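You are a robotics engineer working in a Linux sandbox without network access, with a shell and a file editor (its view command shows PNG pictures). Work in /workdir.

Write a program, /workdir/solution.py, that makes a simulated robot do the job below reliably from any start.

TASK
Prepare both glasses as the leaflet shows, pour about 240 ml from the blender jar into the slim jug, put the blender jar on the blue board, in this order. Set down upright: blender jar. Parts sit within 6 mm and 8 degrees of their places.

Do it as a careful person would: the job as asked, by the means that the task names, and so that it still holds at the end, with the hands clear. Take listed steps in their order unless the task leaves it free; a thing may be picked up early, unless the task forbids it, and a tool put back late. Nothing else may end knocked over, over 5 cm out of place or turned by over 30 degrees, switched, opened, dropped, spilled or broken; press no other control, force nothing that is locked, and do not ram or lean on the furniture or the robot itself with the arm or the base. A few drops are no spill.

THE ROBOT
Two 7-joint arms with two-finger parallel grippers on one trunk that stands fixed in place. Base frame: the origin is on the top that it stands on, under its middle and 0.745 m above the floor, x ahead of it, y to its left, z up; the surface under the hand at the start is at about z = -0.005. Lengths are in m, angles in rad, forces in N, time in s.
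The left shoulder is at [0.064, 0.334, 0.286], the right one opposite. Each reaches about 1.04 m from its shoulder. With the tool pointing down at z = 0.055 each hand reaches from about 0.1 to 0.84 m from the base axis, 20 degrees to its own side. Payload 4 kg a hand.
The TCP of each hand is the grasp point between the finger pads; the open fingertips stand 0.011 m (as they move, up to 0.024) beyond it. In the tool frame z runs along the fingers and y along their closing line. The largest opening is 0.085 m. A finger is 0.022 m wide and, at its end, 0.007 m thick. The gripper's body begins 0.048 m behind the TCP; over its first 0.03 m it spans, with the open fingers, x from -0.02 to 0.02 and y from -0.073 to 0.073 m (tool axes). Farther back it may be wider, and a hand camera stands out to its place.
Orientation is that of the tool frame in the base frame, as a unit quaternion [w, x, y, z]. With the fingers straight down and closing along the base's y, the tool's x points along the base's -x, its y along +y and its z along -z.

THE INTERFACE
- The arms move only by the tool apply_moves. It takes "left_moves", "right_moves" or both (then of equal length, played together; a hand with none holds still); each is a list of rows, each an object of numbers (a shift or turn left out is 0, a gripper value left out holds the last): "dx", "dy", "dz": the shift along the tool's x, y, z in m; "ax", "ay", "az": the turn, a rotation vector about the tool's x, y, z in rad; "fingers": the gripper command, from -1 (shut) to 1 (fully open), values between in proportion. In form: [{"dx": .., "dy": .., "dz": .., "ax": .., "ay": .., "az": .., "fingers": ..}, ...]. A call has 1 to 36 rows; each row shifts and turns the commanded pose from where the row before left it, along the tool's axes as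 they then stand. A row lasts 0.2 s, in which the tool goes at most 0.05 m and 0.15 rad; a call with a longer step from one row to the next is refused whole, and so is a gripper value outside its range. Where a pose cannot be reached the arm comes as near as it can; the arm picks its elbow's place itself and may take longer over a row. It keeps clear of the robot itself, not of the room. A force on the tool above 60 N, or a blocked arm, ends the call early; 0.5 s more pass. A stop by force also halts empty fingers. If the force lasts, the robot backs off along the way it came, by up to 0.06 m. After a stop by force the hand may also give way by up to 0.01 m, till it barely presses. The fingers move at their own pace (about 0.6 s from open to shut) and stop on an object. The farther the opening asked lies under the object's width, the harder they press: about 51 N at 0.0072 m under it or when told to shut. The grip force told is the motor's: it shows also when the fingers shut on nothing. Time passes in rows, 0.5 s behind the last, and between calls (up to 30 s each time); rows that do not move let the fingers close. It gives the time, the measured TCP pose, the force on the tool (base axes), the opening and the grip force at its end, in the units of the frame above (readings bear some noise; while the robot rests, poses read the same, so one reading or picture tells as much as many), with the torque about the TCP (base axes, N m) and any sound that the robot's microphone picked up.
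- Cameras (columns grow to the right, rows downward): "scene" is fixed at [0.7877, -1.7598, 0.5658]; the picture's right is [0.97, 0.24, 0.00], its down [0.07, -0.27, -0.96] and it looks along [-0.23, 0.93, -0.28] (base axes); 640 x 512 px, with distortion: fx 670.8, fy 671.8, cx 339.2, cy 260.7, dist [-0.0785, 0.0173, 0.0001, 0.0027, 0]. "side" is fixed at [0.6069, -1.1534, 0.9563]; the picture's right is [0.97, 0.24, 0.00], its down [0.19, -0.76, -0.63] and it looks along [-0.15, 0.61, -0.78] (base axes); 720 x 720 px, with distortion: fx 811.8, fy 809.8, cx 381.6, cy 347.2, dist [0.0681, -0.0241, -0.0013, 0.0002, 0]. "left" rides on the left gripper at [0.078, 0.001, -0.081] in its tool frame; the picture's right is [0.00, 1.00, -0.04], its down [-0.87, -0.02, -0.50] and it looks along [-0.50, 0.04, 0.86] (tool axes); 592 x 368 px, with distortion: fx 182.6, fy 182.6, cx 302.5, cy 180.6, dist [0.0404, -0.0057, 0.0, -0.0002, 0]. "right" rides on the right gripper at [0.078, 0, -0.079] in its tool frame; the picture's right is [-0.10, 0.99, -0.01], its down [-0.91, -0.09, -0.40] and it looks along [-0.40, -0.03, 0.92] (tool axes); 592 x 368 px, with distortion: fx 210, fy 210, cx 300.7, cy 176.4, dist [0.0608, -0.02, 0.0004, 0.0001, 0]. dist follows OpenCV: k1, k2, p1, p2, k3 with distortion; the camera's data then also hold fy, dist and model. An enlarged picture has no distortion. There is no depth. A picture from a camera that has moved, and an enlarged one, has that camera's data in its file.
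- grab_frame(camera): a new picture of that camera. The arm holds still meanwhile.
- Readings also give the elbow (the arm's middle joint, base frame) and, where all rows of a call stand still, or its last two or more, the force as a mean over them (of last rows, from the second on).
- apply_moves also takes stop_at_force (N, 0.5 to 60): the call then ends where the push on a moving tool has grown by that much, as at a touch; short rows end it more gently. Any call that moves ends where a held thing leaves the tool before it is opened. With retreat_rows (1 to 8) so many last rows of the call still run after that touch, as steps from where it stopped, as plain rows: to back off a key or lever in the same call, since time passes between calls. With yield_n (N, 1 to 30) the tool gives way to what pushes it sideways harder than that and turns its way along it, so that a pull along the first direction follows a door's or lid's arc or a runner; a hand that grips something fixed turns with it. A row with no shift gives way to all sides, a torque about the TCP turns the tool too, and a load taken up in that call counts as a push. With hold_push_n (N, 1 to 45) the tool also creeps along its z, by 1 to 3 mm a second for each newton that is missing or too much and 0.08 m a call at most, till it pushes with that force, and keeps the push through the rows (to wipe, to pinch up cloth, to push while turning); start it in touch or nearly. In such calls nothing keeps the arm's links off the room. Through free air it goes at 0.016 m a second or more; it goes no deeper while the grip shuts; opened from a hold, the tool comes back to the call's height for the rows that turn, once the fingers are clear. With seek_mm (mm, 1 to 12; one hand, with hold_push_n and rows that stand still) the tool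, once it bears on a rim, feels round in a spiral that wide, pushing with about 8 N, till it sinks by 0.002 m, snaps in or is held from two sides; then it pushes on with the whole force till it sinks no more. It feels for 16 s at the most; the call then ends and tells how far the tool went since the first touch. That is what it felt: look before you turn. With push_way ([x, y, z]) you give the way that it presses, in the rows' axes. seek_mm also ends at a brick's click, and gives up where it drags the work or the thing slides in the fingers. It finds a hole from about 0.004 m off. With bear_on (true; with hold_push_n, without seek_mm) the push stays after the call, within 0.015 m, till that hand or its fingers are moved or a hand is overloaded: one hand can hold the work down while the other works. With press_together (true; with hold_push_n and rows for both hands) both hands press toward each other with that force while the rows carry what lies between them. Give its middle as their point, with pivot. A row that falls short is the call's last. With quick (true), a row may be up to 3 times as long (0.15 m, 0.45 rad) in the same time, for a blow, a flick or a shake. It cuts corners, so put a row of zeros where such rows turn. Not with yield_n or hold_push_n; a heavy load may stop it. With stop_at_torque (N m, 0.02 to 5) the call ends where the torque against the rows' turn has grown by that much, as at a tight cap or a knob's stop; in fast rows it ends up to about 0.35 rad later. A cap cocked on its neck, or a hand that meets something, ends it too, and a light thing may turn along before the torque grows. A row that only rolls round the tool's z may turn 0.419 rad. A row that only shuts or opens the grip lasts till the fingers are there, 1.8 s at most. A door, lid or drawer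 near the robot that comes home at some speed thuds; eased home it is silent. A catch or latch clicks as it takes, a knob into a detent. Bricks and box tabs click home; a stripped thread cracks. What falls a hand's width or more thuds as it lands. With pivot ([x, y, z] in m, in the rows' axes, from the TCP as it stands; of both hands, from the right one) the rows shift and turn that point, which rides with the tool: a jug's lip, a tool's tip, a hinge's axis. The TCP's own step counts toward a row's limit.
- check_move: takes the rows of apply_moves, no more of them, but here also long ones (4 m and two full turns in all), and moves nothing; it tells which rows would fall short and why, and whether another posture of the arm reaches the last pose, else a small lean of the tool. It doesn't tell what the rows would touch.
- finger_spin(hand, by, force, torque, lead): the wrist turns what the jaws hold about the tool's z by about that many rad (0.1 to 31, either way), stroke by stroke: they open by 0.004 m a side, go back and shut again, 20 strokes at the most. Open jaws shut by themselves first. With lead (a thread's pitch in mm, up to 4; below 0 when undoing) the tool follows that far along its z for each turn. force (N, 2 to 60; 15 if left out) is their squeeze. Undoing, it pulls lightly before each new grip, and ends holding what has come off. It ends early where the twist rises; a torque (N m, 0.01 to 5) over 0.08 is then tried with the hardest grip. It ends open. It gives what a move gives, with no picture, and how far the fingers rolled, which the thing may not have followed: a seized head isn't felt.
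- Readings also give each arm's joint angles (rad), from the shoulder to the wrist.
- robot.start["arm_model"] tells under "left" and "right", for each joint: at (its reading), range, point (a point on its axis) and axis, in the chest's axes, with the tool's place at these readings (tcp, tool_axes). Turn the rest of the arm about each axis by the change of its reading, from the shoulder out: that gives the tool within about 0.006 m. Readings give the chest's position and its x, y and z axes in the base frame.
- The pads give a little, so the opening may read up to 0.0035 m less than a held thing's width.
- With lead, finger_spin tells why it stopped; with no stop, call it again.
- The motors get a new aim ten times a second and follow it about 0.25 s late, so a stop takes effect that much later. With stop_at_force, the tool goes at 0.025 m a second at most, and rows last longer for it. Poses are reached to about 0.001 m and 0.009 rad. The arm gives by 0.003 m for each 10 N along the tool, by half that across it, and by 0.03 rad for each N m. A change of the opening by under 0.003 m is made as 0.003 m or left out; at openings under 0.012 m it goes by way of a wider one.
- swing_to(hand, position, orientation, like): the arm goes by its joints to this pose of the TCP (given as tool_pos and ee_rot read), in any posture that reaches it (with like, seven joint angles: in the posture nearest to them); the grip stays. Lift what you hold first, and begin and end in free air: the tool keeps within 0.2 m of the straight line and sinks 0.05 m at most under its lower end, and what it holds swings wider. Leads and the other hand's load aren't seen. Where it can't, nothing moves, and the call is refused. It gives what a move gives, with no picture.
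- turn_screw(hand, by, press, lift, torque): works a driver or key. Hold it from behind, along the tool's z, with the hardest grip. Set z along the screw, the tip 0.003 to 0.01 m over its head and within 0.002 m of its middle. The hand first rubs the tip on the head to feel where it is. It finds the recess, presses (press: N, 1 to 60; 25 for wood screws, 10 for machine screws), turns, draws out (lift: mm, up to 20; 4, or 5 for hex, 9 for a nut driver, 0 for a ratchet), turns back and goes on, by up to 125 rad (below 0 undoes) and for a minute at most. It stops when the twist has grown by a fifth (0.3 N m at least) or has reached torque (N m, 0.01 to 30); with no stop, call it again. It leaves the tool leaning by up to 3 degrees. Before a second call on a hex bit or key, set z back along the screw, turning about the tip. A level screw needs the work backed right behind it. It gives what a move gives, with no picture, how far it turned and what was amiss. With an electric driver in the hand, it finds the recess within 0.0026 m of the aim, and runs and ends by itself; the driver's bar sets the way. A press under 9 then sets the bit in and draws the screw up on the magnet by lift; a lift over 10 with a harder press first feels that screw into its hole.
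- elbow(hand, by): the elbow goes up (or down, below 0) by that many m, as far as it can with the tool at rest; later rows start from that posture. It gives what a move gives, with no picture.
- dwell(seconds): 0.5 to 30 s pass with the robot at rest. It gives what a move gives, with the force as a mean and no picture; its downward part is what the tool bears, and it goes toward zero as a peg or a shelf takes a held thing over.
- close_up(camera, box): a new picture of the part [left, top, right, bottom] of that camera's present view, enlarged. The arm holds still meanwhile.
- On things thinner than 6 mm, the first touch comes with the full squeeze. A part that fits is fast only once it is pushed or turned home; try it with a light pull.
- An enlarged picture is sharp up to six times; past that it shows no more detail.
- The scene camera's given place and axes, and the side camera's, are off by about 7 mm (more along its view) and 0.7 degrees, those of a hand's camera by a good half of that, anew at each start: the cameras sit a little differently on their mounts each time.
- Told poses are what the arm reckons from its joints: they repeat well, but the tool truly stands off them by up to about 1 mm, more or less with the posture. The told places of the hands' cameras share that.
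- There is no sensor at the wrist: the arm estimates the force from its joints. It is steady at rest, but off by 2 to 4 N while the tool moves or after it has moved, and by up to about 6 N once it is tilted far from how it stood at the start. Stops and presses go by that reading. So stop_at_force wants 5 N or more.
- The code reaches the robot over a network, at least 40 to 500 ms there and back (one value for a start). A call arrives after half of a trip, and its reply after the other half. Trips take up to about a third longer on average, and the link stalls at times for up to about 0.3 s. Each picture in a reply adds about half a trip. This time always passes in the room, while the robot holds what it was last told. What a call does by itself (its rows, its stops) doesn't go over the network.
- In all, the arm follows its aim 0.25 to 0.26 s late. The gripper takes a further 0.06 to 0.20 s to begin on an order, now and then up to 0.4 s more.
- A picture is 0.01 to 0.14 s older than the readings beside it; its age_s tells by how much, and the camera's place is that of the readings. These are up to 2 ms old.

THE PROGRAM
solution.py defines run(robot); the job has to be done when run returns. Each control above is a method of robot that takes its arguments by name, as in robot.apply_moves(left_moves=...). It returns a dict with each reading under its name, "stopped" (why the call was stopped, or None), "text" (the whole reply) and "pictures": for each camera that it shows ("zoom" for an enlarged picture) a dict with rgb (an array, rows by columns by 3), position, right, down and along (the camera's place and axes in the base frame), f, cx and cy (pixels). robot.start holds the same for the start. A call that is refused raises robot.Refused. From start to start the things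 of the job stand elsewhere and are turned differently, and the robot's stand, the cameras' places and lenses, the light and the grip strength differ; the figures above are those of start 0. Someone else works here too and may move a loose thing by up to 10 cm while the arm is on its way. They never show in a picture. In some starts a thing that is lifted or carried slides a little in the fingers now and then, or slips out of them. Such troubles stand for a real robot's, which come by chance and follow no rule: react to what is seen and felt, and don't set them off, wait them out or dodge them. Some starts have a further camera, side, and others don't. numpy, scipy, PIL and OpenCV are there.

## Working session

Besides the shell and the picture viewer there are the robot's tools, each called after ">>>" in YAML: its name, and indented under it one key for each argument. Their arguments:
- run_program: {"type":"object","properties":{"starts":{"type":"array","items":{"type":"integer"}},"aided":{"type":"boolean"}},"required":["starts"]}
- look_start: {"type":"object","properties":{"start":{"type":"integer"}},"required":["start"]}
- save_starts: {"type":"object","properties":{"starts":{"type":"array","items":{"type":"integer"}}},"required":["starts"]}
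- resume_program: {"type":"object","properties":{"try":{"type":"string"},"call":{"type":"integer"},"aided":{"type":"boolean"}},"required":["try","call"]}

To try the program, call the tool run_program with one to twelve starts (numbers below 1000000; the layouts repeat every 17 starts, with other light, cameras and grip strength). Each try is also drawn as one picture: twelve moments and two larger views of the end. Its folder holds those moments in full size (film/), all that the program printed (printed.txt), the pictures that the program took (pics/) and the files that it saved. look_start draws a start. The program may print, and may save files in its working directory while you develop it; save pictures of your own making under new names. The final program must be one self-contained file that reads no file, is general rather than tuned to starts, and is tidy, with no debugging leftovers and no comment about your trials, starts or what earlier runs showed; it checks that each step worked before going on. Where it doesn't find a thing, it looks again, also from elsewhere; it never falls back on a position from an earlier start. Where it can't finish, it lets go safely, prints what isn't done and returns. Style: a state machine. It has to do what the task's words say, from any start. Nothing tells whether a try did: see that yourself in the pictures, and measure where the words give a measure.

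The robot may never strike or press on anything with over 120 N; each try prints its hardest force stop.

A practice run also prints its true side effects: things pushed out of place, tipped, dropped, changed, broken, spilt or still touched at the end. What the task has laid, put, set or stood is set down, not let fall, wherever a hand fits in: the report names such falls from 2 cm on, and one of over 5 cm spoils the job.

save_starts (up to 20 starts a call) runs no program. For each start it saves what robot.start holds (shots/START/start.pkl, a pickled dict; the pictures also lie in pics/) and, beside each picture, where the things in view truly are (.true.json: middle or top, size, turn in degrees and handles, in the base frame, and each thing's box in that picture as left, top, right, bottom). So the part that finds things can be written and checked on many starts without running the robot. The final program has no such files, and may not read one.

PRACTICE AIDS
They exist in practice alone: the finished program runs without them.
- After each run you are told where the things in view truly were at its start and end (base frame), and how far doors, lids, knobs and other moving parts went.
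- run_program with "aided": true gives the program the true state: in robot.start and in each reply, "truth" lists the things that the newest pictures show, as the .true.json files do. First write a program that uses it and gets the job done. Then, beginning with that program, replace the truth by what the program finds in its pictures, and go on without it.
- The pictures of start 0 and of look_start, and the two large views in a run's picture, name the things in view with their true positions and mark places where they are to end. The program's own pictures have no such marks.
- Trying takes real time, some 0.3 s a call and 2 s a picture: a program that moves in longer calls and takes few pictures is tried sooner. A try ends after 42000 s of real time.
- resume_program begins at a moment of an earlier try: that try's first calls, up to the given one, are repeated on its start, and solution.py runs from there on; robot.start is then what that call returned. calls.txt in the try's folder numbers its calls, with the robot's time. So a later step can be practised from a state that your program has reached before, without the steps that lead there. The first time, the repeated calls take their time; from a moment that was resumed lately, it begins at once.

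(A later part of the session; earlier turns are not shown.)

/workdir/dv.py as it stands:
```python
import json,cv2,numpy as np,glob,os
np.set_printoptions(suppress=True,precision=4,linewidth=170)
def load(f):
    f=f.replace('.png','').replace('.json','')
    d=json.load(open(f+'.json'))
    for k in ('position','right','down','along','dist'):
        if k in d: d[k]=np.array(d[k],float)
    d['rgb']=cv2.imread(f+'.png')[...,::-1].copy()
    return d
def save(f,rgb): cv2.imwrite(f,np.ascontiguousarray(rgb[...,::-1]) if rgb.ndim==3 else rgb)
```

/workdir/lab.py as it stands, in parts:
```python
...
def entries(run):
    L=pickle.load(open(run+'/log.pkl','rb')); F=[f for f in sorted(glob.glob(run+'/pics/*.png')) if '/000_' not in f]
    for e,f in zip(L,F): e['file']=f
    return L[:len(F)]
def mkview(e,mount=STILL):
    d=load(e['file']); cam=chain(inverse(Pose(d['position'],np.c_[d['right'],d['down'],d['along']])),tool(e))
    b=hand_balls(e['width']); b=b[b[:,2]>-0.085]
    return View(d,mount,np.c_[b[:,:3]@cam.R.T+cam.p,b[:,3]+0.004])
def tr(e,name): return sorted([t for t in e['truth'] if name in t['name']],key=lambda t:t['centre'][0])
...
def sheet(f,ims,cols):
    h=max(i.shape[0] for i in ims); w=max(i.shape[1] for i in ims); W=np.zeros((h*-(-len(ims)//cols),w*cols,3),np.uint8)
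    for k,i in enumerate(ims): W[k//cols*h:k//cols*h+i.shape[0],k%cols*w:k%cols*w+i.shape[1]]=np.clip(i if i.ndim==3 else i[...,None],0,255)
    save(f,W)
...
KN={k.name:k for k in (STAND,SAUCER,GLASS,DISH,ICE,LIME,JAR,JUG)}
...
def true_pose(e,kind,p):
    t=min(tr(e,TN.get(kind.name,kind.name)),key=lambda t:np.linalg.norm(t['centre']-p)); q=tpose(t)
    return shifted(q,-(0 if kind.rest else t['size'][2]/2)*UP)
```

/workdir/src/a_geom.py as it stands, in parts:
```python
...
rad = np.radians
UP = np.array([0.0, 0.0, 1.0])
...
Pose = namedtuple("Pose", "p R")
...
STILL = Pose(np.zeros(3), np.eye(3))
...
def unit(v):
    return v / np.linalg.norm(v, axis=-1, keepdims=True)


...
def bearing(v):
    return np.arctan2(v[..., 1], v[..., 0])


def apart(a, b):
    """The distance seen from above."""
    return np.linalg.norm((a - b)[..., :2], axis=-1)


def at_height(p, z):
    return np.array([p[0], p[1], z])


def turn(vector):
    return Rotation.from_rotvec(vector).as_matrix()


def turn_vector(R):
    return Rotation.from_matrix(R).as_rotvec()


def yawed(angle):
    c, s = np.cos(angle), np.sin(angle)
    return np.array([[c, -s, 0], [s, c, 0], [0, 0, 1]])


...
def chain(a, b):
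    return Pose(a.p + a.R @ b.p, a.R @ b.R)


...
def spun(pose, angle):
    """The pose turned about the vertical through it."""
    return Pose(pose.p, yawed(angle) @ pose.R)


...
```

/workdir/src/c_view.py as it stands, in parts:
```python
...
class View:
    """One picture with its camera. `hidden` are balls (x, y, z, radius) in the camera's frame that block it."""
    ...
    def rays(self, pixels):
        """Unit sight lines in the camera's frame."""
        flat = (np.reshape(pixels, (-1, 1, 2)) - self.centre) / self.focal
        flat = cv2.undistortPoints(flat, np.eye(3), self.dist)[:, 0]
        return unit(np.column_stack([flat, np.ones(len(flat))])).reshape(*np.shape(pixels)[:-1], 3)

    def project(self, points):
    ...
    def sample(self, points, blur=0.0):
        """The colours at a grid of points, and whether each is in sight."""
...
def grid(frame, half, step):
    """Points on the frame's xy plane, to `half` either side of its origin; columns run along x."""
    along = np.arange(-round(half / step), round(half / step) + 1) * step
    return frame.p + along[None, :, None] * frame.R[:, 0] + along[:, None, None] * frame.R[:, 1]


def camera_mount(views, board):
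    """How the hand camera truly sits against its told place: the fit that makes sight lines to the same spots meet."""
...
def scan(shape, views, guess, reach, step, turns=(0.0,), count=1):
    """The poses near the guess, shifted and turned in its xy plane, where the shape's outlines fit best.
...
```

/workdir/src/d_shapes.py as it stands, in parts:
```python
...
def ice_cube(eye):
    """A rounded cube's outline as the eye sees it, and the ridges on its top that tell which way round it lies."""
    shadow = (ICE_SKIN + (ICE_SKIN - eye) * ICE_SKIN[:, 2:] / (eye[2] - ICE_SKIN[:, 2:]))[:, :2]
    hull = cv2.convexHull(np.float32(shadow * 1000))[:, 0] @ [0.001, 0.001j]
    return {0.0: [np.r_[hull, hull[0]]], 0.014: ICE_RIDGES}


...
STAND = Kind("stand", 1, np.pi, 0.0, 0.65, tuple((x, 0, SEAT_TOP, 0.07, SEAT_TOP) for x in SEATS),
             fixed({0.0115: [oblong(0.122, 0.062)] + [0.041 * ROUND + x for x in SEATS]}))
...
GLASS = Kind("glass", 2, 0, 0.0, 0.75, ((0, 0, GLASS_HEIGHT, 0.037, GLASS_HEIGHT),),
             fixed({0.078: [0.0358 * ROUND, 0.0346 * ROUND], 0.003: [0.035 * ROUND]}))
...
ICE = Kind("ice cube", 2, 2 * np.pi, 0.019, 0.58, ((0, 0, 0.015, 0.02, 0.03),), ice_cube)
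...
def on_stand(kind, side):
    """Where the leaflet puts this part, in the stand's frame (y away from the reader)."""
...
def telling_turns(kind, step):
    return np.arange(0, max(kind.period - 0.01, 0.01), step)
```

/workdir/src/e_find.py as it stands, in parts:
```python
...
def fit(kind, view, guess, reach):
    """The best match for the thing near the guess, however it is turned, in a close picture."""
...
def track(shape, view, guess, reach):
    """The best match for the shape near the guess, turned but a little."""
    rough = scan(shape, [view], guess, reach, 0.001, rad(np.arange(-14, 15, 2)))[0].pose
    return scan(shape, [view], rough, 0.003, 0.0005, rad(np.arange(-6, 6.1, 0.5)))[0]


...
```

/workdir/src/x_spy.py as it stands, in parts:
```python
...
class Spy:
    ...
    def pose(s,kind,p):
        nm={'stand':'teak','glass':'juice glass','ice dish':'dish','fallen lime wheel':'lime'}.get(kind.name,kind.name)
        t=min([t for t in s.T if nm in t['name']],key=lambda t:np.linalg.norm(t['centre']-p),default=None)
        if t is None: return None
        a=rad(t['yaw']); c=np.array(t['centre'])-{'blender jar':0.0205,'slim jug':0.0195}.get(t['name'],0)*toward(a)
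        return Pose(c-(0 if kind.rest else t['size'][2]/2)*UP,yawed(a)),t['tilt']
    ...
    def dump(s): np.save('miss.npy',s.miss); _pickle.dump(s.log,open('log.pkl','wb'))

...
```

View /workdir/tmp/pick.png

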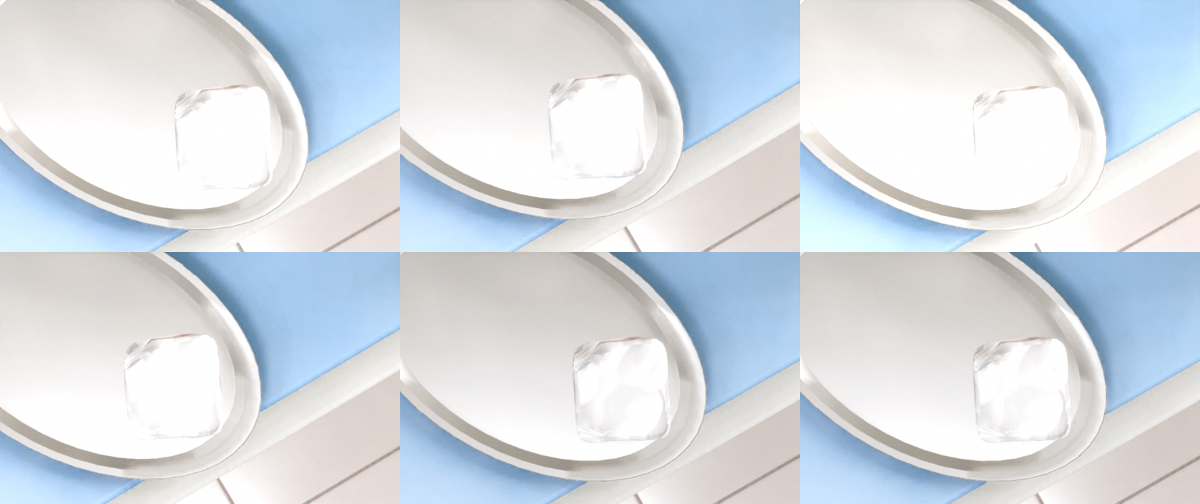

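```bash
cd /workdir && cat > t49.py <<'EOF'
from lab import *
run='runs/048_start301/pics/'
ice=np.array([0.382,-0.752,0.028]); ims=[]
def draw(v,pose,col,im):
    eye=(v.pose.p-pose.p)@pose.R
    for z,ls in ice_cube(eye).items():
        for l in ls:
            P=pose.p+np.c_[l.real,l.imag,np.full(len(l),z)]@pose.R.T
            cv2.polylines(im,[np.int32(v.project(P)*16)],False,col,1,cv2.LINE_AA,4)
def crop(v,im,p,r=0.04):
    px=v.project(p); s=r*v.focal[0]/np.linalg.norm(p-v.pose.p)
    return cv2.resize(cv2.getRectSubPix(im,(int(2*s),int(2*s)),tuple(map(float,px))),(300,300),interpolation=cv2.INTER_CUBIC)
for n in (239,271):
    v=View(load(run+'%d_zoom.png'%n)); m=fit(ICE,v,Pose(ice,np.eye(3)),0.008); im=v.rgb.copy()
    ims.append(crop(v,np.uint8(np.clip((v.rgb.astype(float)-190)*4,0,255)),ice))
    draw(v,m.pose,(255,0,0),im); draw(v,Pose(m.pose.p,yawed(rad(15))),(0,0,255),im); ims.append(crop(v,im,ice))
for n in (193,195,198,200,202,204,206,209):
    v=View(load(run+'%d_right.png'%n)); print(n,(v.pose.p-ice).round(2),v.project(ice).round()); ims.append(crop(v,v.rgb,ice,0.08))
sheet('tmp/pick.png',ims,4)
EOF
python t49.py
```

```text
193 [0.07 0.14 0.38] [376.  88.]
195 [-0.04  0.27  0.32] [107.  39.]
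198 [ 0.07 -0.02  0.3 ] [333. -13.]
200 [-0.02  0.03  0.31] [259. 217.]
202 [0.21 0.   0.31] [433. 294.]
204 [0.18 0.08 0.32] [262. 249.]
206 [-0.06  0.17  0.3 ] [408. 324.]
209 [0.03 0.14 0.29] [431.  20.]
```

View /workdir/tmp/pick.png

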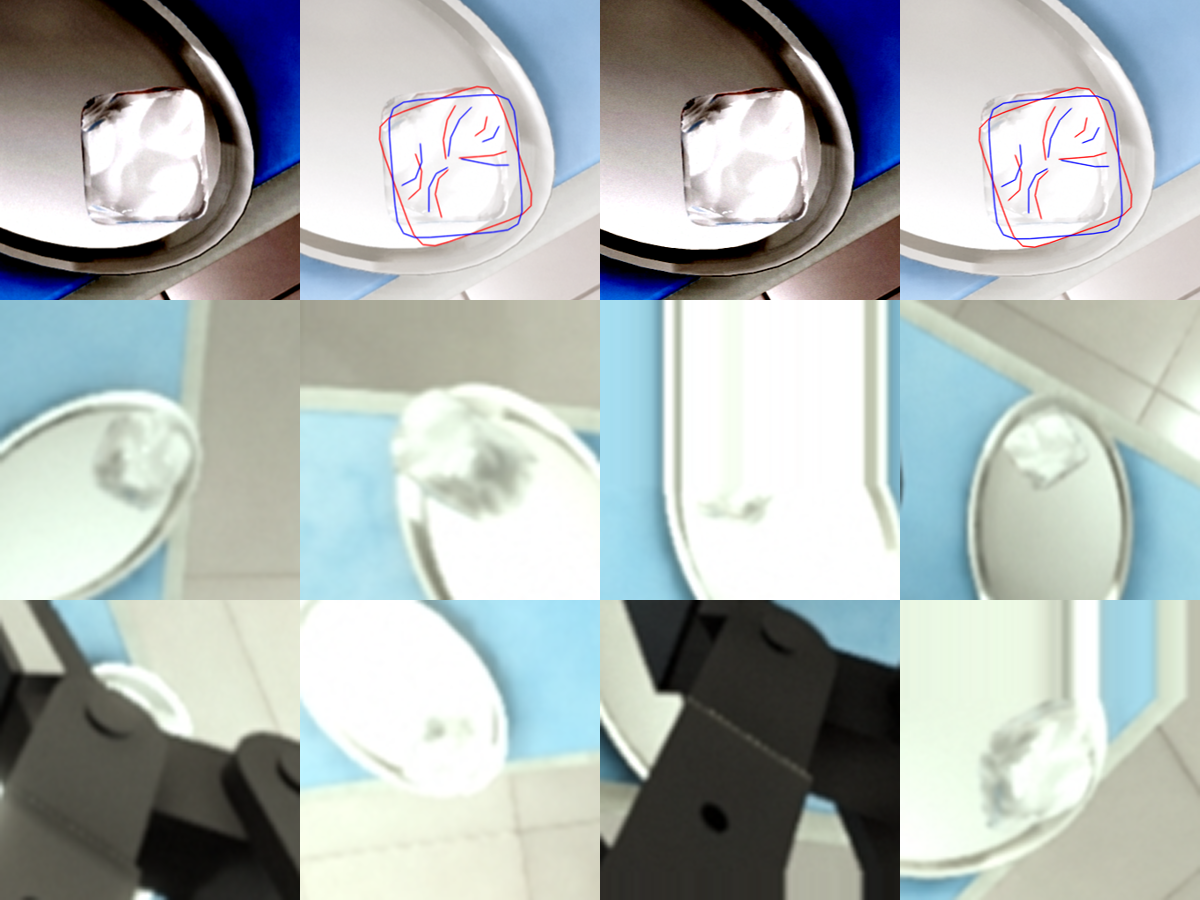

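```bash
cd /workdir && cat > t50.py <<'EOF'
from lab import *
run='runs/048_start301/pics/'
ice=np.array([0.382,-0.752,0.028])
for n in (186,189,213,217,239,271,275,296,411):
    v=View(load(run+'%d_zoom.png'%n)); g=Pose(ice,yawed(rad(15)))
    r=scan(ICE.shape,[v],g,0.002,0.001,rad([-5,0,5]))[0]
    f=[scan(ICE.shape,[v],spun(g,q*np.pi/2),0.003,0.0005,rad(np.arange(-6,7)))[0] for q in range(4)]
    a=scan(ICE.shape,[v],g,0.02,0.001,telling_turns(ICE,rad(5)))[0]
    print(n,'rough true %.2f'%r.score,((r.pose.p-ice)*1000).round(1),'rough best %.2f'%a.score,'fine',[round(float(m.score),2) for m in f],((f[0].pose.p-ice)*1000).round(1), 'sat %.2f'%np.mean(v.sample(grid(g,0.02,0.001))[0].min(2)>250))
EOF
python t50.py
```

```text
186 rough true 0.30 [-2.2  1.1  0. ] rough best 0.53 fine [0.39, 0.43, 0.39, 0.44] [-3.1  0.9  0. ] sat 0.64
189 rough true 0.34 [-2.   1.5 -0. ] rough best 0.58 fine [0.39, 0.43, 0.38, 0.45] [-2.6  1.2  0. ] sat 0.58
213 rough true 0.20 [-2.   0.3  0. ] rough best 0.44 fine [0.3, 0.31, 0.3, 0.31] [-3.2  0.8  0. ] sat 0.73
217 rough true 0.30 [-2.2  0.7 -0. ] rough best 0.55 fine [0.39, 0.44, 0.39, 0.45] [-3.   1.1  0. ] sat 0.60
239 rough true 0.49 [-2.2  1.5  0. ] rough best 0.56 fine [0.55, 0.49, 0.5, 0.52] [-2.2  1.5  0. ] sat 0.35
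271 rough true 0.44 [-2.2  1.5 -0. ] rough best 0.58 fine [0.57, 0.48, 0.53, 0.49] [-2.4  1.4  0. ] sat 0.39
275 rough true 0.30 [-1.8  0.5  0. ] rough best 0.57 fine [0.39, 0.47, 0.39, 0.49] [-2.2  1.2  0. ] sat 0.56
296 rough true 0.37 [-2.2  1.4  0. ] rough best 0.55 fine [0.44, 0.45, 0.45, 0.46] [-3.  1. -0.] sat 0.57
411 rough true 0.25 [-2.2  1.1  0. ] rough best 0.51 fine [0.34, 0.39, 0.34, 0.39] [-3.2  0.8  0. ] sat 0.67
```

```bash
cd /workdir && ls -d runs/*/ | sed 's/runs\///' | tr '\n' ' '; cat > t51.py <<'EOF'
from lab import *
import os
out=[]
for run in sorted(glob.glob('runs/02[4-8]_*')+glob.glob('runs/04[167]_*')):
    if not os.path.exists(run+'/log.pkl'): continue
    for e in entries(run):
        g=e.get('guess')
        if not g or g[0] not in KN: continue
        kind=KN[g[0]]; guess=Pose(*g[1:]); v=View(load(e['file']),Pose(*e['mount']))
        sat=np.mean(v.sample(grid(guess,0.02,0.001))[0].min(2)>250)
        out.append((run[5:],e['n'],e['tag'],kind.name,sat,e['file']))
pickle.dump(out,open('tmp/sat.pkl','wb'))
for k in KN:
    s=np.array([o[4] for o in out if o[3]==k])
    if len(s): print(k,len(s),[(t,int((s>t).sum())) for t in (0.02,0.05,0.1,0.2,0.35,0.5)])
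print(Counter((o[0],o[2],o[3]) for o in out if o[4]>0.15))
EOF
python t51.py
```

```text
002_start0/ 004_start0/ 005_start0/ 006_start0/ 007_start0/ 008_start0/ 009_start0/ 010_start1/ 010_start5/ 010_start9/ 011_start1/ 012_start1/ 012_start11/ 012_start5/ 012_start9/ 013_start0/ 013_start1/ 013_start2/ 013_start3/ 013_start4/ 013_start5/ 014_start0/ 014_start1/ 014_start2/ 014_start3/ 014_start4/ 014_start5/ 015_start2/ 016_start2/ 017_start2/ 018_start0/ 018_start13/ 018_start22/ 018_start3/ 018_start7/ 019_start3/ 020_start13/ 020_start22/ 020_start3/ 021_start13/ 021_start22/ 022_start22/ 023_start22/ 024_start15/ 024_start6/ 025_start6/ 026_start10/ 026_start16/ 026_start23/ 026_start26/ 027_start10/ 027_start12/ 027_start23/ 027_start26/ 027_start7/ 027_start8/ 028_start10/ 029_start102/ 029_start103/ 029_start104/ 029_start105/ 029_start106/ 029_start107/ 030_start102/ 031_start102/ 032_start103/ 033_start103/ 034_start103/ 035_start103/ 036_start103/ 037_start103/ 038_start103/ 039_start103/ 040_start103/ 041_start204/ 041_start205/ 041_start206/ 041_start207/ 041_start208/ 041_start209/ 041_start210/ 041_start211/ 042_start204/ 043_start204/ 044_start204/ 045_start103/ 046_start212/ 046_start213/ 046_start214/ 046_start215/ 046_start216/ 046_start217/ 046_start218/ 046_start219/ 046_start220/ 047_start213/ 047_start215/ 047_start216/ 048_start300/ 048_start301/ 048_start302/ 048_start303/ 048_start304/ 048_start305/ 048_start306/ 048_start307/ 048_start308/ 048_start309/ stand 284 [(0.02, 0), (0.05, 0), (0.1, 0), (0.2, 0), (0.35, 0), (0.5, 0)]
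saucer 279 [(0.02, 1), (0.05, 1), (0.1, 0), (0.2, 0), (0.35, 0), (0.5, 0)]
glass 615 [(0.02, 18), (0.05, 14), (0.1, 12), (0.2, 5), (0.35, 3), (0.5, 1)]
ice cube 282 [(0.02, 35), (0.05, 30), (0.1, 19), (0.2, 15), (0.35, 15), (0.5, 7)]
lime wheel 202 [(0.02, 3), (0.05, 1), (0.1, 0), (0.2, 0), (0.35, 0), (0.5, 0)]
blender jar 401 [(0.02, 0), (0.05, 0), (0.1, 0), (0.2, 0), (0.35, 0), (0.5, 0)]
slim jug 186 [(0.02, 0), (0.05, 0), (0.1, 0), (0.2, 0), (0.35, 0), (0.5, 0)]
Counter({('046_start212', 'rock', 'ice cube'): 12, ('041_start207', 'inspect', 'glass'): 3, ('041_start207', 'rock', 'ice cube'): 2, ('041_start207', 'rock', 'glass'): 2, ('026_start23', 'fetch', 'ice cube'): 1, ('026_start23', 'inspect', 'glass'): 1, ('027_start12', 'fetch', 'ice cube'): 1, ('027_start23', 'inspect', 'glass'): 1, ('041_start209', 'inspect', 'glass'): 1, ('046_start212', 'rock', 'glass'): 1, ('046_start212', 'inspect', 'glass'): 1})
```

```bash
cd /workdir && cat > t52.py <<'EOF'
from lab import *
out=pickle.load(open('tmp/sat.pkl','rb')); ims=[]; E={}
for o in out:
    if o[4]<0.08: continue
    L=E.setdefault(o[0],None) or entries('runs/'+o[0]); E[o[0]]=L
    e=[e for e in L if e['file']==o[5]][0]; v=mkview(e,Pose(*e['mount'])); g=Pose(*e['guess'][1:])
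    if not tr(e,'ice cube'): continue
    t=true_pose(e,ICE,g.p)
    if apart(t.p,g.p)>0.03: 
        print(o[:4],'sat %.2f'%o[4],'no ice; own %.2f'%fit(KN[o[3]],v,g,0.02).score); continue
    m=fit(ICE,v,Pose(at_height(g.p,t.p[2]),g.R),0.018)
    print(o[:4],'sat %.2f'%o[4],'%.2f'%m.score,((m.pose.p-t.p)*1000).round(1),np.degrees(bearing((t.R.T@m.pose.R)[:,0])).round())
    if o[4]>0.15 and not(o[2]=='rock' and o[1]%3): ims.append(cv2.resize(v.rgb,(350,350*v.rgb.shape[0]//v.rgb.shape[1])))
sheet('tmp/pick.png',ims[:12],4)
EOF
python t52.py
```

```text
('026_start23', 102, 'fetch', 'ice cube') sat 0.18 0.69 [ 0.1 -0.8  0. ] -0.0
('026_start23', 212, 'inspect', 'glass') sat 0.40 0.76 [ 0.7 -0.4  0. ] 0.0
('026_start26', 182, 'fetch', 'ice cube') sat 0.08 1.13 [ 0.6 -0.7 -0. ] -0.0
('027_start12', 143, 'fetch', 'ice cube') sat 0.38 0.90 [-0.7 -0.3  0. ] -1.0
('027_start23', 173, 'inspect', 'glass') sat 0.25 0.96 [ 0.  -0.4 -0. ] 1.0
('027_start23', 209, 'inspect', 'glass') sat 0.08 0.89 [-0.1  0.2  0. ] -0.0
('041_start207', 117, 'rock', 'ice cube') sat 0.64 0.76 [-0.4 -1.2  0. ] -2.0
('041_start207', 119, 'rock', 'ice cube') sat 0.36 0.77 [-0.4 -0.7  0. ] -2.0
('041_start207', 123, 'rock', 'ice cube') sat 0.09 0.79 [-0.1 -0.9 -0. ] -0.0
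('041_start207', 133, 'fetch', 'ice cube') sat 0.12 0.93 [ 0.8 -0.1 -0. ] 1.0
('041_start207', 147, 'inspect', 'glass') sat 0.21 1.08 [ 0.4  0.2 -0. ] -1.0
('041_start207', 153, 'rock', 'glass') sat 0.19 0.57 [-1.1  0.4 -0. ] 1.0
('041_start207', 213, 'rock', 'glass') sat 0.14 0.66 [-0.8  0.9 -0. ] -3.0
('041_start207', 229, 'inspect', 'lime wheel') sat 0.08 no ice; own 1.46
('041_start207', 239, 'inspect', 'glass') sat 0.14 0.95 [ 0.7  0.  -0. ] -0.0
('041_start207', 241, 'inspect', 'glass') sat 0.57 0.86 [ 0.7 -0.1 -0. ] 179.0
('041_start207', 245, 'rock', 'glass') sat 0.20 0.93 [ 0.9 -0.1 -0. ] -0.0
('041_start207', 259, 'inspect', 'glass') sat 0.18 0.90 [ 1.7 -0.  -0. ] -1.0
('041_start209', 195, 'inspect', 'glass') sat 0.18 0.95 [ 0.2 -1.3 -0. ] -0.0
('041_start210', 101, 'fetch', 'ice cube') sat 0.11 1.17 [-0.2 -0.3  0. ] -1.0
('046_start212', 97, 'fetch', 'ice cube') sat 0.14 0.84 [-0.1 -0.1 -0. ] -0.0
('046_start212', 113, 'rock', 'glass') sat 0.39 0.65 [-0.7 -1.5  0. ] 0.0
('046_start212', 117, 'rock', 'ice cube') sat 0.75 0.69 [-1.9 -0.6 -0. ] -4.0
('046_start212', 119, 'rock', 'ice cube') sat 0.59 0.73 [-0.7 -0.5  0. ] -5.0
('046_start212', 121, 'rock', 'ice cube') sat 0.39 0.69 [-1.5  0.1  0. ] -5.0
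('046_start212', 123, 'rock', 'ice cube') sat 0.46 0.70 [-2.1  0.2  0. ] -4.0
('046_start212', 125, 'rock', 'ice cube') sat 0.37 0.70 [-1.8  0.2  0. ] -4.0
('046_start212', 127, 'rock', 'ice cube') sat 0.52 0.73 [-1.8  1.  -0. ] -5.0
('046_start212', 129, 'rock', 'ice cube') sat 0.42 0.71 [-1.2 -0.2  0. ] -4.0
('046_start212', 131, 'rock', 'ice cube') sat 0.53 0.69 [-2.1  0.3 -0. ] -4.0
('046_start212', 133, 'rock', 'ice cube') sat 0.61 0.69 [-2.1  0.  -0. ] -4.0
('046_start212', 137, 'rock', 'ice cube') sat 0.40 0.73 [-1.8  0.6  0. ] -4.0
('046_start212', 139, 'rock', 'ice cube') sat 0.49 0.67 [-1.8 -0.5 -0. ] -3.0
('046_start212', 141, 'rock', 'ice cube') sat 0.59 0.66 [-1.7 -1.2 -0. ] -4.0
('046_start212', 165, 'inspect', 'glass') sat 0.19 1.02 [-0.2 -0.1 -0. ] -0.0
('046_start213', 135, 'fetch', 'ice cube') sat 0.08 1.10 [ 0.7 -1.3 -0. ] -0.0
('046_start220', 113, 'fetch', 'ice cube') sat 0.09 1.23 [ 0.7  0.6 -0. ] -0.0
```

View /workdir/tmp/pick.png

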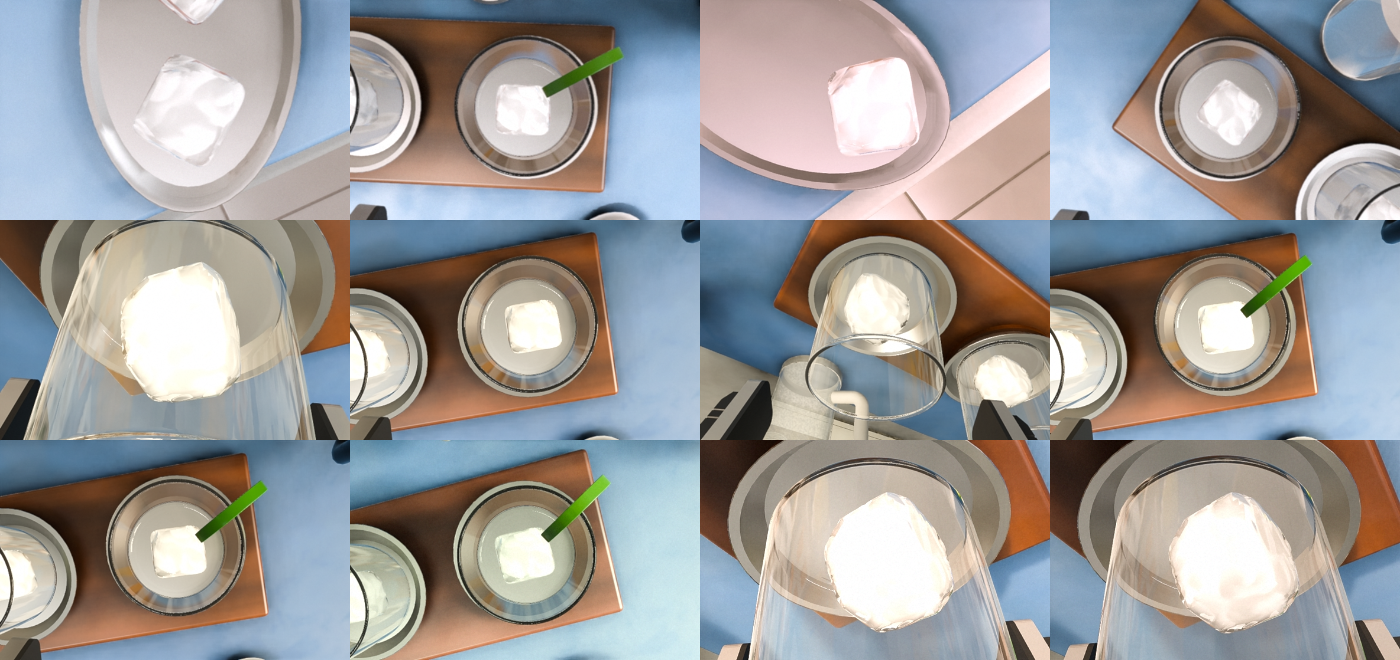

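```bash
cd /workdir; cat > t53.py <<'EOF'
from lab import *
import os
out={}
for run in sorted(glob.glob('runs/04[167]_*')+glob.glob('runs/027_*')):
    rows=[]
    for e in entries(run):
        g=e.get('guess')
        if not g or g[0] not in ('saucer','glass','stand') or e['tag'] not in ('fetch','inspect','touch'): continue
        kind=KN[g[0]]; guess=Pose(*g[1:]); v=mkview(e,Pose(*e['mount']))
        if kind is STAND and e['n']>45: continue
        t=true_pose(e,kind,guess.p)
        if apart(t.p,guess.p)>0.012: continue
        m=scan(kind.shape,[v],t,0.006,0.0005)[0]
        if m.score<kind.sure: continue
        h={'saucer':0.012,'glass':0.06,'stand':0.0115}[g[0]]*UP
        rows.append((g[0],e['n'],tuple(v.told),unit(m.pose.p+h-v.pose.p)@v.pose.R,t.p+h))
        mount=e['mount']
    out[run]=(mount,rows)
pickle.dump(out,open('tmp/rays.pkl','wb'))
EOF
time python t53.py; cat > t54.py <<'EOF'
from lab import *
out=pickle.load(open('tmp/rays.pkl','rb'))
def errs(mount,rows):
    E=[]
    for k,n,told,ray,p in rows:
        c=chain(Pose(*told),mount); r=c.R@ray; E.append((c.p+r*(p-c.p)[2]/r[2]-p)[:2]*1000)
    return np.array(E)
def M(x): return Pose(x[:3]*0.003,turn(x[3:]*0.006))
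def stat(E): d=np.linalg.norm(E,axis=1); return '%.1f/%.1f'%(np.sqrt(np.mean(d**2)),np.percentile(d,95))
if __name__=='__main__':
  for run,(mount,rows) in out.items():
    mount=Pose(*mount)
    x=least_squares(lambda x:np.r_[errs(M(x),rows).ravel(),x/3],np.zeros(6),loss='soft_l1').x
    y=least_squares(lambda x:np.r_[(errs(M(x[:6]),rows)-x[6:]).ravel(),x/3],np.zeros(8),loss='soft_l1').x
    print(run[5:],len(rows),'raw',stat(errs(STILL,rows)),'cal',stat(errs(mount,rows)),'best',stat(errs(M(x),rows)),'+shift',stat(errs(M(y[:6]),rows)-y[6:]),y[6:].round(1),(mount.p*1000).round(1),np.degrees(turn_vector(mount.R)).round(2),(x[:3]*3).round(1),np.degrees(x[3:]*0.006).round(2))
EOF
python t54.py
```

```text
027_start10 30 raw 3.6/4.1 cal 0.8/1.3 best 0.6/1.0 +shift 0.5/0.9 [-0.2  0. ] [-2.6 -1.5 -0.3] [ 0.13  0.11 -0.07] [-1.4 -1.1 -1.9] [ 0.22 -0.3  -0.03]
027_start12 26 raw 2.7/3.4 cal 0.7/1.1 best 0.6/0.8 +shift 0.5/0.8 [0.1 0.4] [ 2.4  2.3 -1. ] [ 0.04 -0.28 -0.05] [ 0.8  0.6 -2. ] [-0.38  0.11  0.05]
027_start23 23 raw 4.1/5.3 cal 0.9/1.3 best 0.7/1.2 +shift 0.7/1.3 [ 0.4 -0. ] [-0.6  2.3  6.5] [-0.22  0.09 -0.09] [-0.7  0.7  5.5] [-0.66 -0.02  0.09]
027_start26 27 raw 4.5/6.2 cal 0.9/2.0 best 0.7/1.2 +shift 0.6/1.1 [-0.4  0. ] [5.  1.3 3. ] [ 0.04 -0.21  0.16] [4.2 2.5 3.5] [ 0.47 -0.06  0.05]
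027_start7 26 raw 1.6/2.2 cal 1.1/1.6 best 0.9/1.4 +shift 0.5/0.8 [0.4 1.4] [-0.8 -0.   1.6] [-0.08 -0.07  0.21] [-0.2  2.   2. ] [ 0.55 -0.33  1.28]
027_start8 26 raw 1.3/1.9 cal 1.5/2.2 best 1.0/1.6 +shift 0.8/1.3 [ 0.8 -0.6] [2.5 1.3 2.7] [ 0.6  -0.31 -0.15] [1.  0.6 2.7] [ 0.22 -0.18  0.26]
041_start204 26 raw 1.8/3.0 cal 0.9/1.4 best 0.8/1.3 +shift 0.7/1.2 [0.2 0.5] [ 0.  -1.2 10.3] [-0.1   0.07 -0.01] [-1.3 -2.9  8.5] [-0.48  0.31  0.08]
041_start205 30 raw 4.5/6.2 cal 1.1/2.0 best 0.7/1.5 +shift 0.7/1.4 [ 0.5 -0.3] [ 0.9  3.2 11.4] [-0.04 -0.08  0.06] [0.4 0.5 9.9] [-0.68 -0.1   0.01]
041_start206 29 raw 4.3/5.5 cal 1.2/2.1 best 0.8/1.5 +shift 0.5/0.8 [ 0.8 -0.4] [ 4.   1.8 -2.4] [ 0.03  0.2  -0.84] [ 1.9  2.2 -1. ] [ 0.21  0.58 -0.91]
041_start207 35 raw 5.1/6.0 cal 1.4/1.8 best 0.8/1.2 +shift 0.5/0.8 [1.1 0.7] [0.6 3.4 2.3] [-0.12  0.1   0.04] [-0.3  2.2  4.8] [-0.57  0.12  0.16]
041_start208 28 raw 2.9/4.5 cal 0.6/0.9 best 0.6/0.8 +shift 0.5/0.8 [0.1 0.4] [ 1.8  1.8 -4.4] [0.23 0.04 0.68] [ 1.7  1.3 -4.4] [0.15 0.02 0.9 ]
041_start209 28 raw 2.1/3.4 cal 0.8/1.2 best 0.5/0.7 +shift 0.4/0.6 [-0.4 -0.2] [ 1.9 -0.7  4. ] [-0.27  0.09 -0.13] [ 1.7 -0.8  3.5] [-0.18  0.05 -0.31]
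041_start210 30 raw 5.3/7.1 cal 1.2/2.6 best 1.0/1.6 +shift 0.8/1.6 [0.5 0.4] [3.5 5.7 1. ] [ 0.13 -0.5  -0.06] [0.9 7.4 2.5] [ 0.74  0.22 -0.28]
041_start211 32 raw 3.9/5.0 cal 0.7/1.2 best 0.6/1.1 +shift 0.5/1.0 [ 0.4 -0.4] [ 2.6  2.8 -0.1] [-0.15 -0.14  0.16] [1.9 2.8 2.6] [-0.13 -0.06  0.12]
046_start212 29 raw 3.9/4.6 cal 1.0/1.8 best 0.7/1.4 +shift 0.7/1.5 [-0.6  0.4] [ 0.9 -1.3 -2.6] [ 0.29  0.27 -0.17] [-0.1 -2.3 -3.3] [0.04 0.62 0.29]
046_start213 31 raw 2.7/3.7 cal 1.1/1.8 best 1.0/1.7 +shift 0.6/1.0 [ 0.5 -0.7] [-0.2  2.4  2.9] [ 0.26 -0.18 -0.39] [-1.9  2.5  1.5] [ 0.21  0.09 -0.17]
046_start214 32 raw 1.7/2.7 cal 1.2/1.8 best 0.7/1.1 +shift 0.7/1.0 [0.1 0.1] [0.9 0.5 4.8] [0.19 0.06 0.33] [0.2 0.4 4.3] [0.36 0.14 0.46]
046_start215 29 raw 0.9/1.6 cal 0.9/1.5 best 0.4/0.8 +shift 0.4/0.7 [-0.2 -0.1] [-0.  -0.1 -0.3] [-0.08 -0.09 -0.07] [-0.4  0.  -1.6] [ 0.1  -0.1   0.01]
046_start216 33 raw 3.4/4.9 cal 3.5/5.0 best 3.1/4.6 +shift 1.0/1.8 [-0.3 -3.2] [-0.9  0.4 -0.7] [0.13 0.27 0.1 ] [-0.5 -2.6 -4. ] [-0.75 -0.1   1.15]
046_start217 29 raw 2.0/2.6 cal 0.9/1.6 best 0.6/0.8 +shift 0.6/0.7 [-0.1  0.2] [ 2.   1.  -1.6] [0.03 0.09 0.04] [ 0.9 -0.1 -2.1] [-0.21  0.22 -0.02]
046_start218 29 raw 4.5/5.3 cal 1.4/2.2 best 0.7/1.0 +shift 0.6/1.0 [-0.5 -0.3] [-2.5  1.4 -3. ] [-0.39 -0.12 -0.33] [-3.8 -0.4 -3.4] [-0.63 -0.07  0.  ]
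046_start219 29 raw 3.2/4.0 cal 1.1/1.6 best 0.8/1.5 +shift 0.7/1.6 [-0.3 -0.1] [-0.9  0.8 -3. ] [-0.08 -0.47 -0.08] [-0.8 -0.4 -2.9] [-0.19 -0.59 -0.01]
046_start220 28 raw 3.6/4.2 cal 1.1/1.7 best 0.8/1.3 +shift 0.6/0.9 [0.8 0.7] [-0.5 -3.3 -7.8] [ 0.02 -0.14  0.03] [-1.1 -2.9 -7.1] [-0.01  0.09  0.16]
047_start213 29 raw 2.5/3.7 cal 0.7/1.5 best 0.6/0.8 +shift 0.5/0.8 [ 0.4 -0.5] [0.  2.9 2.5] [ 0.32 -0.18 -0.45] [-1.3  2.8  1.4] [0.22 0.02 0.06]
047_start215 30 raw 0.8/1.3 cal 0.8/1.1 best 0.6/1.1 +shift 0.6/1.0 [0.  0.1] [ 0.6 -0.1  0.3] [-0.05 -0.21 -0.09] [-1.2 -0.8 -0.5] [-0.15  0.19 -0.12]
047_start216 33 raw 3.3/5.1 cal 3.5/5.3 best 3.0/4.9 +shift 0.9/1.6 [-0.1 -3.2] [-0.4  0.  -0.2] [0.09 0.22 0.1 ] [-2.6 -1.7  0.6] [-0.43  0.3   1.75]
real	0m35.231s
user	0m33.224s
sys	0m2.688s
```

```bash
cd /workdir && for r in 046_start212 046_start214 046_start217 046_start218 046_start219 046_start220 047_start213 047_start215; do echo $r; awk '/^[A-Z]/{st=$1; w=$4} (st=="FETCH"&&w~/^glass/&&$2=="grasp")||(st=="PLACE"&&w~/^glass/&&($2=="carry"||$2=="lower"||$2=="short"||($2=="fit"&&$3=="glass"&&!d[NR-0]++&&c[w]++<1))){print}' runs/$r/printed.txt | sed 's/F \[[^]]*\]//; s/j3.*//' | tr -s ' ' | cut -c1-80; done | head -90
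```

```text
046_start212
 67 grasp b-15 s0 f0 w 0.0722 63.1 true[-0.3 -0.9 0.8] y-0 t0 
 69 carry b-15 s0 f0 w 0.0722 63.0 true[-0.3 -0.2 0.9] y-0 t0 
 70 short 2.7
 70 lower b-15 s0 f0 w 0.0722 62.5 true[-0.4 -0.8 0.9] y-0 t0 
 74 fit glass 1.41 [-0.4 0.3] 0 true[0.4 0.7 0.6] y-0 t0
 82 grasp b-15 s0 f0 w 0.0722 70.9 true[ 1. -0.1 0.6] y0 t0 
 84 carry b-15 s0 f0 w 0.0722 70.9 true[ 0.3 -1.1 -0.1] y0 t0 
 85 short 3.3
 85 lower b-15 s0 f0 w 0.0722 70.9 true[ 0.7 -0.9 0.3] y0 t0 
 89 fit glass 1.45 [0.2 0.8] 0 true[ 0.9 -0.1 0.6] y-0 t0
046_start214
 65 grasp b-15 s0 f0 w 0.0724 64.6 true[-0.3 0.1 -0.6] y-0 t0 
 67 carry b-15 s0 f0 w 0.0724 64.9 true[-0.5 -0. 0. ] y0 t0 
 68 short 3.3
 68 lower b-15 s0 f0 w 0.0724 65.0 true[-0.5 0.2 -0.6] y-0 t0 
 72 fit glass 1.44 [0. 0.] 0 true[ 1. -0.2 -0.3] y-0 t0
 80 grasp b-15 s0 f0 w 0.0724 63.9 true[-0. 0.1 0. ] y-0 t0 
 82 carry b-15 s0 f0 w 0.0724 65.0 true[ 0.6 -0.7 0.3] y0 t0 
 83 short 2.8
 83 lower b-15 s0 f0 w 0.0724 64.3 true[-0.3 0.2 -0.1] y0 t0 
 87 fit glass 1.40 [ 1.8 -0.9] 0 true[-0.3 0. -0.3] y0 t0
046_start217
 71 grasp b-15 s0 f0 w 0.0715 52.4 true[ 1.9 -0.1 1.1] y-0 t0 
 73 carry b-15 s0 f0 w 0.0715 53.0 true[ 1. -0.1 0.6] y0 t0 
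 74 short 2.2
 74 lower b-15 s0 f0 w 0.0715 52.2 true[ 1.9 -0.3 1.4] y-0 t0 
 78 fit glass 1.35 [ 0. -0.1] 0 true[-0.7 0.6 0.5] y-0 t0
 86 grasp b-15 s0 f0 w 0.072 52.6 true[ 0.8 -0.7 0.9] y-0 t0 
 88 carry b-15 s0 f0 w 0.072 52.3 true[ 1. -0.4 0.2] y-0 t0 
 89 lower b-15 s0 f0 w 0.072 52.5 true[ 1. -0.8 1. ] y0 t0 
 93 fit glass 1.44 [-0.3 -0.3] 0 true[-0.8 0. 0.5] y0 t0
046_start218
 120 grasp b-15 s0 f0 w 0.0717 41.3 true[ 1. -0.8 -0.1] y-0 t0 
 122 carry b-15 s0 f0 w 0.0717 40.9 true[ 1.3 -0.1 0.6] y-0 t0 
 123 short 3.0
 123 lower b-15 s0 f0 w 0.0717 40.8 true[ 1.7 -0.7 -0.2] y0 t0 
 127 fit glass 1.37 [-0.2 0.9] 0 true[-0.4 0.4 -0.2] y0 t0
 135 grasp b0 s0 f0 w 0.0724 41.3 true[ 0.4 0.1 -0.2] y0 t0 
 137 carry b0 s0 f0 w 0.0724 41.3 true[ 0.7 -0.2 0.1] y0 t0 
 138 short 3.3
 138 lower b0 s0 f0 w 0.0724 41.1 true[ 0.1 -0.1 -0.4] y0 t0 
 142 fit glass 1.53 [-0.7 -0.3] 0 true[-0.7 1.1 -0.2] y0 t0
046_start219
 65 grasp b-15 s0 f0 w 0.0728 25.5 true[-0.7 -0.9 -0.7] y0 t0 
 67 carry b-15 s0 f0 w 0.0724 25.1 true[-0.8 0.3 -1. ] y0 t1 
 68 short 4.2
 68 lower b-15 s0 f0 w 0.0724 24.8 true[-0.4 0.3 -1.5] y-0 t0 
 74 fit glass 1.44 [0.4 0.1] -0 true[ 0.3 -0.4 -0.3] y0 t0
 84 grasp b-15 s0 f0 w 0.0716 25.4 true[ 1. -0.4 -0.1] y0 t0 
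 86 carry b-15 s0 f0 w 0.0716 25.5 true[ 1.2 -0.6 0.9] y-0 t0 
 87 short 2.6
 87 lower b-15 s0 f0 w 0.0716 26.1 true[ 1.3 -0.3 0.1] y-0 t0 
 91 fit glass 1.48 [-0.7 0.1] -0 true[-0.3 1.1 -0.3] y0 t0
046_start220
 67 grasp b-15 s0 f0 w 0.0724 30.5 true[-0.2 0.2 0.7] y-0 t0 
 69 carry b-15 s0 f0 w 0.0724 30.6 true[-0.3 0.6 0.8] y0 t0 
 70 short 2.8
 70 lower b-15 s0 f0 w 0.0724 30.2 true[0.1 0.6 0.7] y-0 t0 
 74 fit glass 1.41 [ 0.4 -1. ] -0 true[-0.4 -0.8 0.5] y0 t0
 82 grasp b15 s0 f0 w 0.072 30.0 true[1.1 0.6 0.5] y-0 t0 
 84 carry b15 s0 f0 w 0.0716 30.2 true[ 1.4 -0.2 0.4] y-0 t0 
 85 short 3.4
 85 lower b15 s0 f0 w 0.0716 30.2 true[ 1.2 -0.2 0.1] y0 t0 
 89 fit glass 1.52 [ 0.4 -0.7] -0 true[ 0.2 -0.8 0.5] y0 t0
047_start213
 86 grasp b-15 s0 f0 w 0.0725 54.2 true[-0.3 0.1 0. ] y0 t0 
 88 carry b-15 s0 f0 w 0.0725 54.1 true[-0.5 -0.3 0.2] y0 t0 
 89 short 2.8
 89 lower b-15 s0 f0 w 0.0725 53.9 true[-0.5 -0.7 -0.3] y0 t0 
 94 fit glass 1.47 [-0.1 1. ] 0 true[ 0.3 0.2 -0.5] y0 t0
 105 grasp b15 s0 f0 w 0.0716 47.3 true[-0.2 -0.5 -0.7] y-0 t0 
 107 carry b15 s0 f0 w 0.0716 47.7 true[-1.1 0.1 0. ] y0 t0 
 108 lower b15 s0 f0 w 0.0716 47.7 true[-0.8 0. 0. ] y0 t0 
 113 fit glass 1.49 [-0.3 0.5] 0 true[ 0.5 0.2 -0.5] y-0 t0
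047_start215
 71 grasp b-15 s0 f0 w 0.0724 33.5 true[0.5 0.2 0.3] y-0 t0 
 73 carry b-15 s0 f0 w 0.0724 33.6 true[1.1 0.3 0.4] y0 t0 
 74 short 2.6
 74 lower b-15 s0 f0 w 0.0724 33.0 true[ 1. -0. 0.3] y0 t0 
 81 fit glass 1.44 [ 0.1 -0. ] 0 true[-0.5 -0.1 -0.1] y-0 t0
 90 grasp b0 s0 f0 w 0.0724 27.6 true[-0.9 0.1 0.5] y-0 t0 
 92 carry b0 s0 f0 w 0.0724 27.4 true[-1.4 0.1 0.9] y-0 t0 
 93 short 2.3
 93 lower b0 s0 f0 w 0.0724 27.3 true[-1.1 -0.6 0.6] y-0 t0 
 98 fit glass 1.45 [-0.3 0.2] 0 true[-0.3 0.3 -0.1] y-0 t0
```

```bash
cd /workdir && cat > t55.py <<'EOF'
from lab import *
S={300:(491,-535,20,-48),304:(500,-561,10,-44),305:(479,-588,18,-46),306:(495,-567,15,-46),307:(483,-570,10,-54),308:(484,-552,13,-54)}
for s,(x,y,z,a) in S.items():
    run='runs/048_start%d/pics/'%s; num=lambda f:int(f.split('/')[-1].split('_')[0])
    stand=Pose(np.array([x,y,z-6])/1000,yawed(rad(a)))
    R=sorted(glob.glob(run+'*_right.png'),key=num)[2:10]
    def view(f,mount=STILL):
        v=View(load(f),mount); return v
    V=[view(f) for f in R]
    for v in V: v.clear[230:]=0
    mount=camera_mount(V,stand)
    for side in (0,1):
        g=chain(stand,on_stand(GLASS,side)); o=[]
        for f in sorted(glob.glob(run+'*_zoom.png'),key=num):
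            import json; d=json.load(open(f[:-3]+'json'))
            if apart(np.array(d['position']),g.p)>0.012 or num(f)<60: continue
            if o and o[-1][0]==num(f)-1: continue
            v=view(f,mount); m=scan(GLASS.shape,[v],g,0.008,0.0005)[0]
            if m.score<1: continue
            i=track(ICE.shape,v,chain(stand,on_stand(ICE,side)),0.016)
            o.append((num(f),'g(%.1f %.1f)'%tuple(((m.pose.p-g.p)@g.R*1000)[:2])+(' i(%.1f %.1f)'%tuple(((i.pose.p-g.p)@g.R*1000)[:2]) if i.score>0.6 else '')))
        print(s,side,*['%d:%s'%e for e in o])
EOF
python t55.py
```

```text
300 0 94:g(-0.9 3.5) 116:g(-0.7 3.1) 118:g(-0.8 3.0) 134:g(-0.4 3.1) i(0.7 2.5) 180:g(-0.7 2.7) i(0.4 2.3) 197:g(-2.3 3.3) i(-1.1 2.8) 222:g(-2.6 3.8) i(-1.3 3.3) 229:g(-2.5 3.7) i(-1.2 3.1)
300 1 113:g(-0.1 1.1) 138:g(-0.1 0.9) 155:g(0.4 -0.3) i(-4.2 -0.4) 158:g(0.2 -0.6) i(-4.4 -0.7) 177:g(-1.3 1.8) i(-1.9 1.8) 200:g(-1.1 1.4) i(-1.7 1.3) 219:g(-0.6 2.3) i(-1.2 2.2) 225:g(-0.7 2.4) i(-1.2 2.2) 232:g(-0.9 2.2) i(-1.4 2.1)
304 0 98:g(1.2 -1.1) 161:g(1.3 -0.8) 180:g(1.6 -1.9) i(1.7 -2.7) 231:g(1.4 -2.4) i(1.5 -3.1) 247:g(1.8 -2.2) i(1.7 -3.0) 273:g(1.8 -2.5) i(1.7 -3.2) 280:g(1.6 -1.9) i(1.4 -2.7)
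304 1 156:g(-0.6 -0.7) 184:g(-0.7 -0.9) 200:g(-0.2 -2.3) i(-6.3 -2.6) 203:g(-0.1 -2.3) i(-6.2 -2.6) 228:g(-0.6 -1.1) i(-3.6 -2.0) 251:g(-0.8 -0.9) i(-3.9 -2.0) 268:g(-0.9 -1.0) i(-3.9 -2.1) 277:g(-0.8 -1.0) i(-3.8 -2.0) 283:g(-0.8 -1.2) i(-3.7 -2.2)
305 0 95:g(1.8 -0.2) 118:g(1.8 -0.2) 120:g(1.7 -0.1) 138:g(2.2 -0.7) i(4.4 0.4) 182:g(1.8 -0.7) i(3.9 0.3) 200:g(1.3 0.2) i(3.4 1.2) 202:g(1.3 0.2) i(3.4 1.2) 227:g(1.2 -0.1) i(3.2 0.9) 234:g(1.2 -0.1) i(3.3 0.9)
305 1 115:g(2.2 -1.7) 142:g(2.0 -1.5) 159:g(1.7 -1.6) i(4.6 -1.7) 162:g(2.1 -1.7) i(5.0 -1.9) 178:g(1.7 0.1) i(3.1 -0.1) 204:g(1.7 0.0) i(3.0 -0.1) 224:g(3.1 0.8) i(4.4 0.6) 230:g(3.3 0.8) i(4.6 0.6) 237:g(3.0 0.9) i(4.2 0.7)
306 0 99:g(2.5 -0.1) 123:g(2.4 -0.3) 141:g(2.4 -1.3) i(3.5 -3.5) 144:g(2.7 -1.2) i(3.8 -3.4) 161:g(2.5 0.4) i(2.9 -0.9) 184:g(2.4 0.4) i(2.8 -0.9) 201:g(2.4 0.7) i(2.7 -0.7) 227:g(2.5 0.3) i(2.8 -1.0) 234:g(2.6 0.4) i(2.9 -0.9)
306 1 119:g(-1.0 -0.2) 164:g(-0.9 0.0) 181:g(-0.8 -0.7) i(2.0 -0.7) 204:g(-0.9 -0.8) i(2.0 -0.8) 222:g(-2.3 -1.8) i(0.8 -1.7) 231:g(-2.5 -1.7) i(0.7 -1.6) 237:g(-2.3 -1.5) i(0.8 -1.4)
307 0 99:g(-0.0 0.7) 127:g(0.1 1.0) 144:g(0.3 1.3) i(-3.3 -0.5) 147:g(0.3 1.3) i(-3.3 -0.5) 166:g(-0.4 0.2) i(-1.6 0.4) 215:g(-0.6 0.1) i(-1.7 0.3) 232:g(-2.7 1.2) i(-3.8 1.3) 260:g(-2.8 1.2) i(-4.0 1.3) 270:g(-2.7 1.2) i(-3.9 1.3)
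307 1 121:g(2.6 0.7) 171:g(2.4 0.6) 193:g(2.9 0.3) i(4.9 -0.8) 196:g(3.1 0.6) i(5.2 -0.5) 210:g(2.9 1.9) i(4.3 0.3) 238:g(2.5 1.9) i(4.1 0.3) 254:g(4.2 2.5) i(5.7 0.8) 265:g(4.2 3.1) i(5.5 1.3) 276:g(4.2 2.9) i(5.6 1.2)
308 0 98:g(0.5 0.8) 122:g(0.6 0.7) 139:g(0.7 0.5) i(2.8 -0.1) 183:g(0.7 0.4) i(2.9 -0.2) 201:g(-1.4 1.5) i(0.7 0.9) 225:g(-1.2 1.6) i(0.9 1.0) 231:g(-1.2 1.7) i(1.0 1.1)
308 1 118:g(0.7 0.6) 143:g(0.6 0.5) 160:g(0.9 0.9) i(3.5 -2.8) 163:g(0.8 0.8) i(3.4 -2.8) 179:g(0.2 2.2) i(1.6 1.0) 205:g(0.2 2.2) i(1.6 1.1) 221:g(1.3 2.7) i(2.7 1.6) 228:g(1.4 2.8) i(2.8 1.6) 234:g(1.5 2.8) i(2.8 1.6)
```

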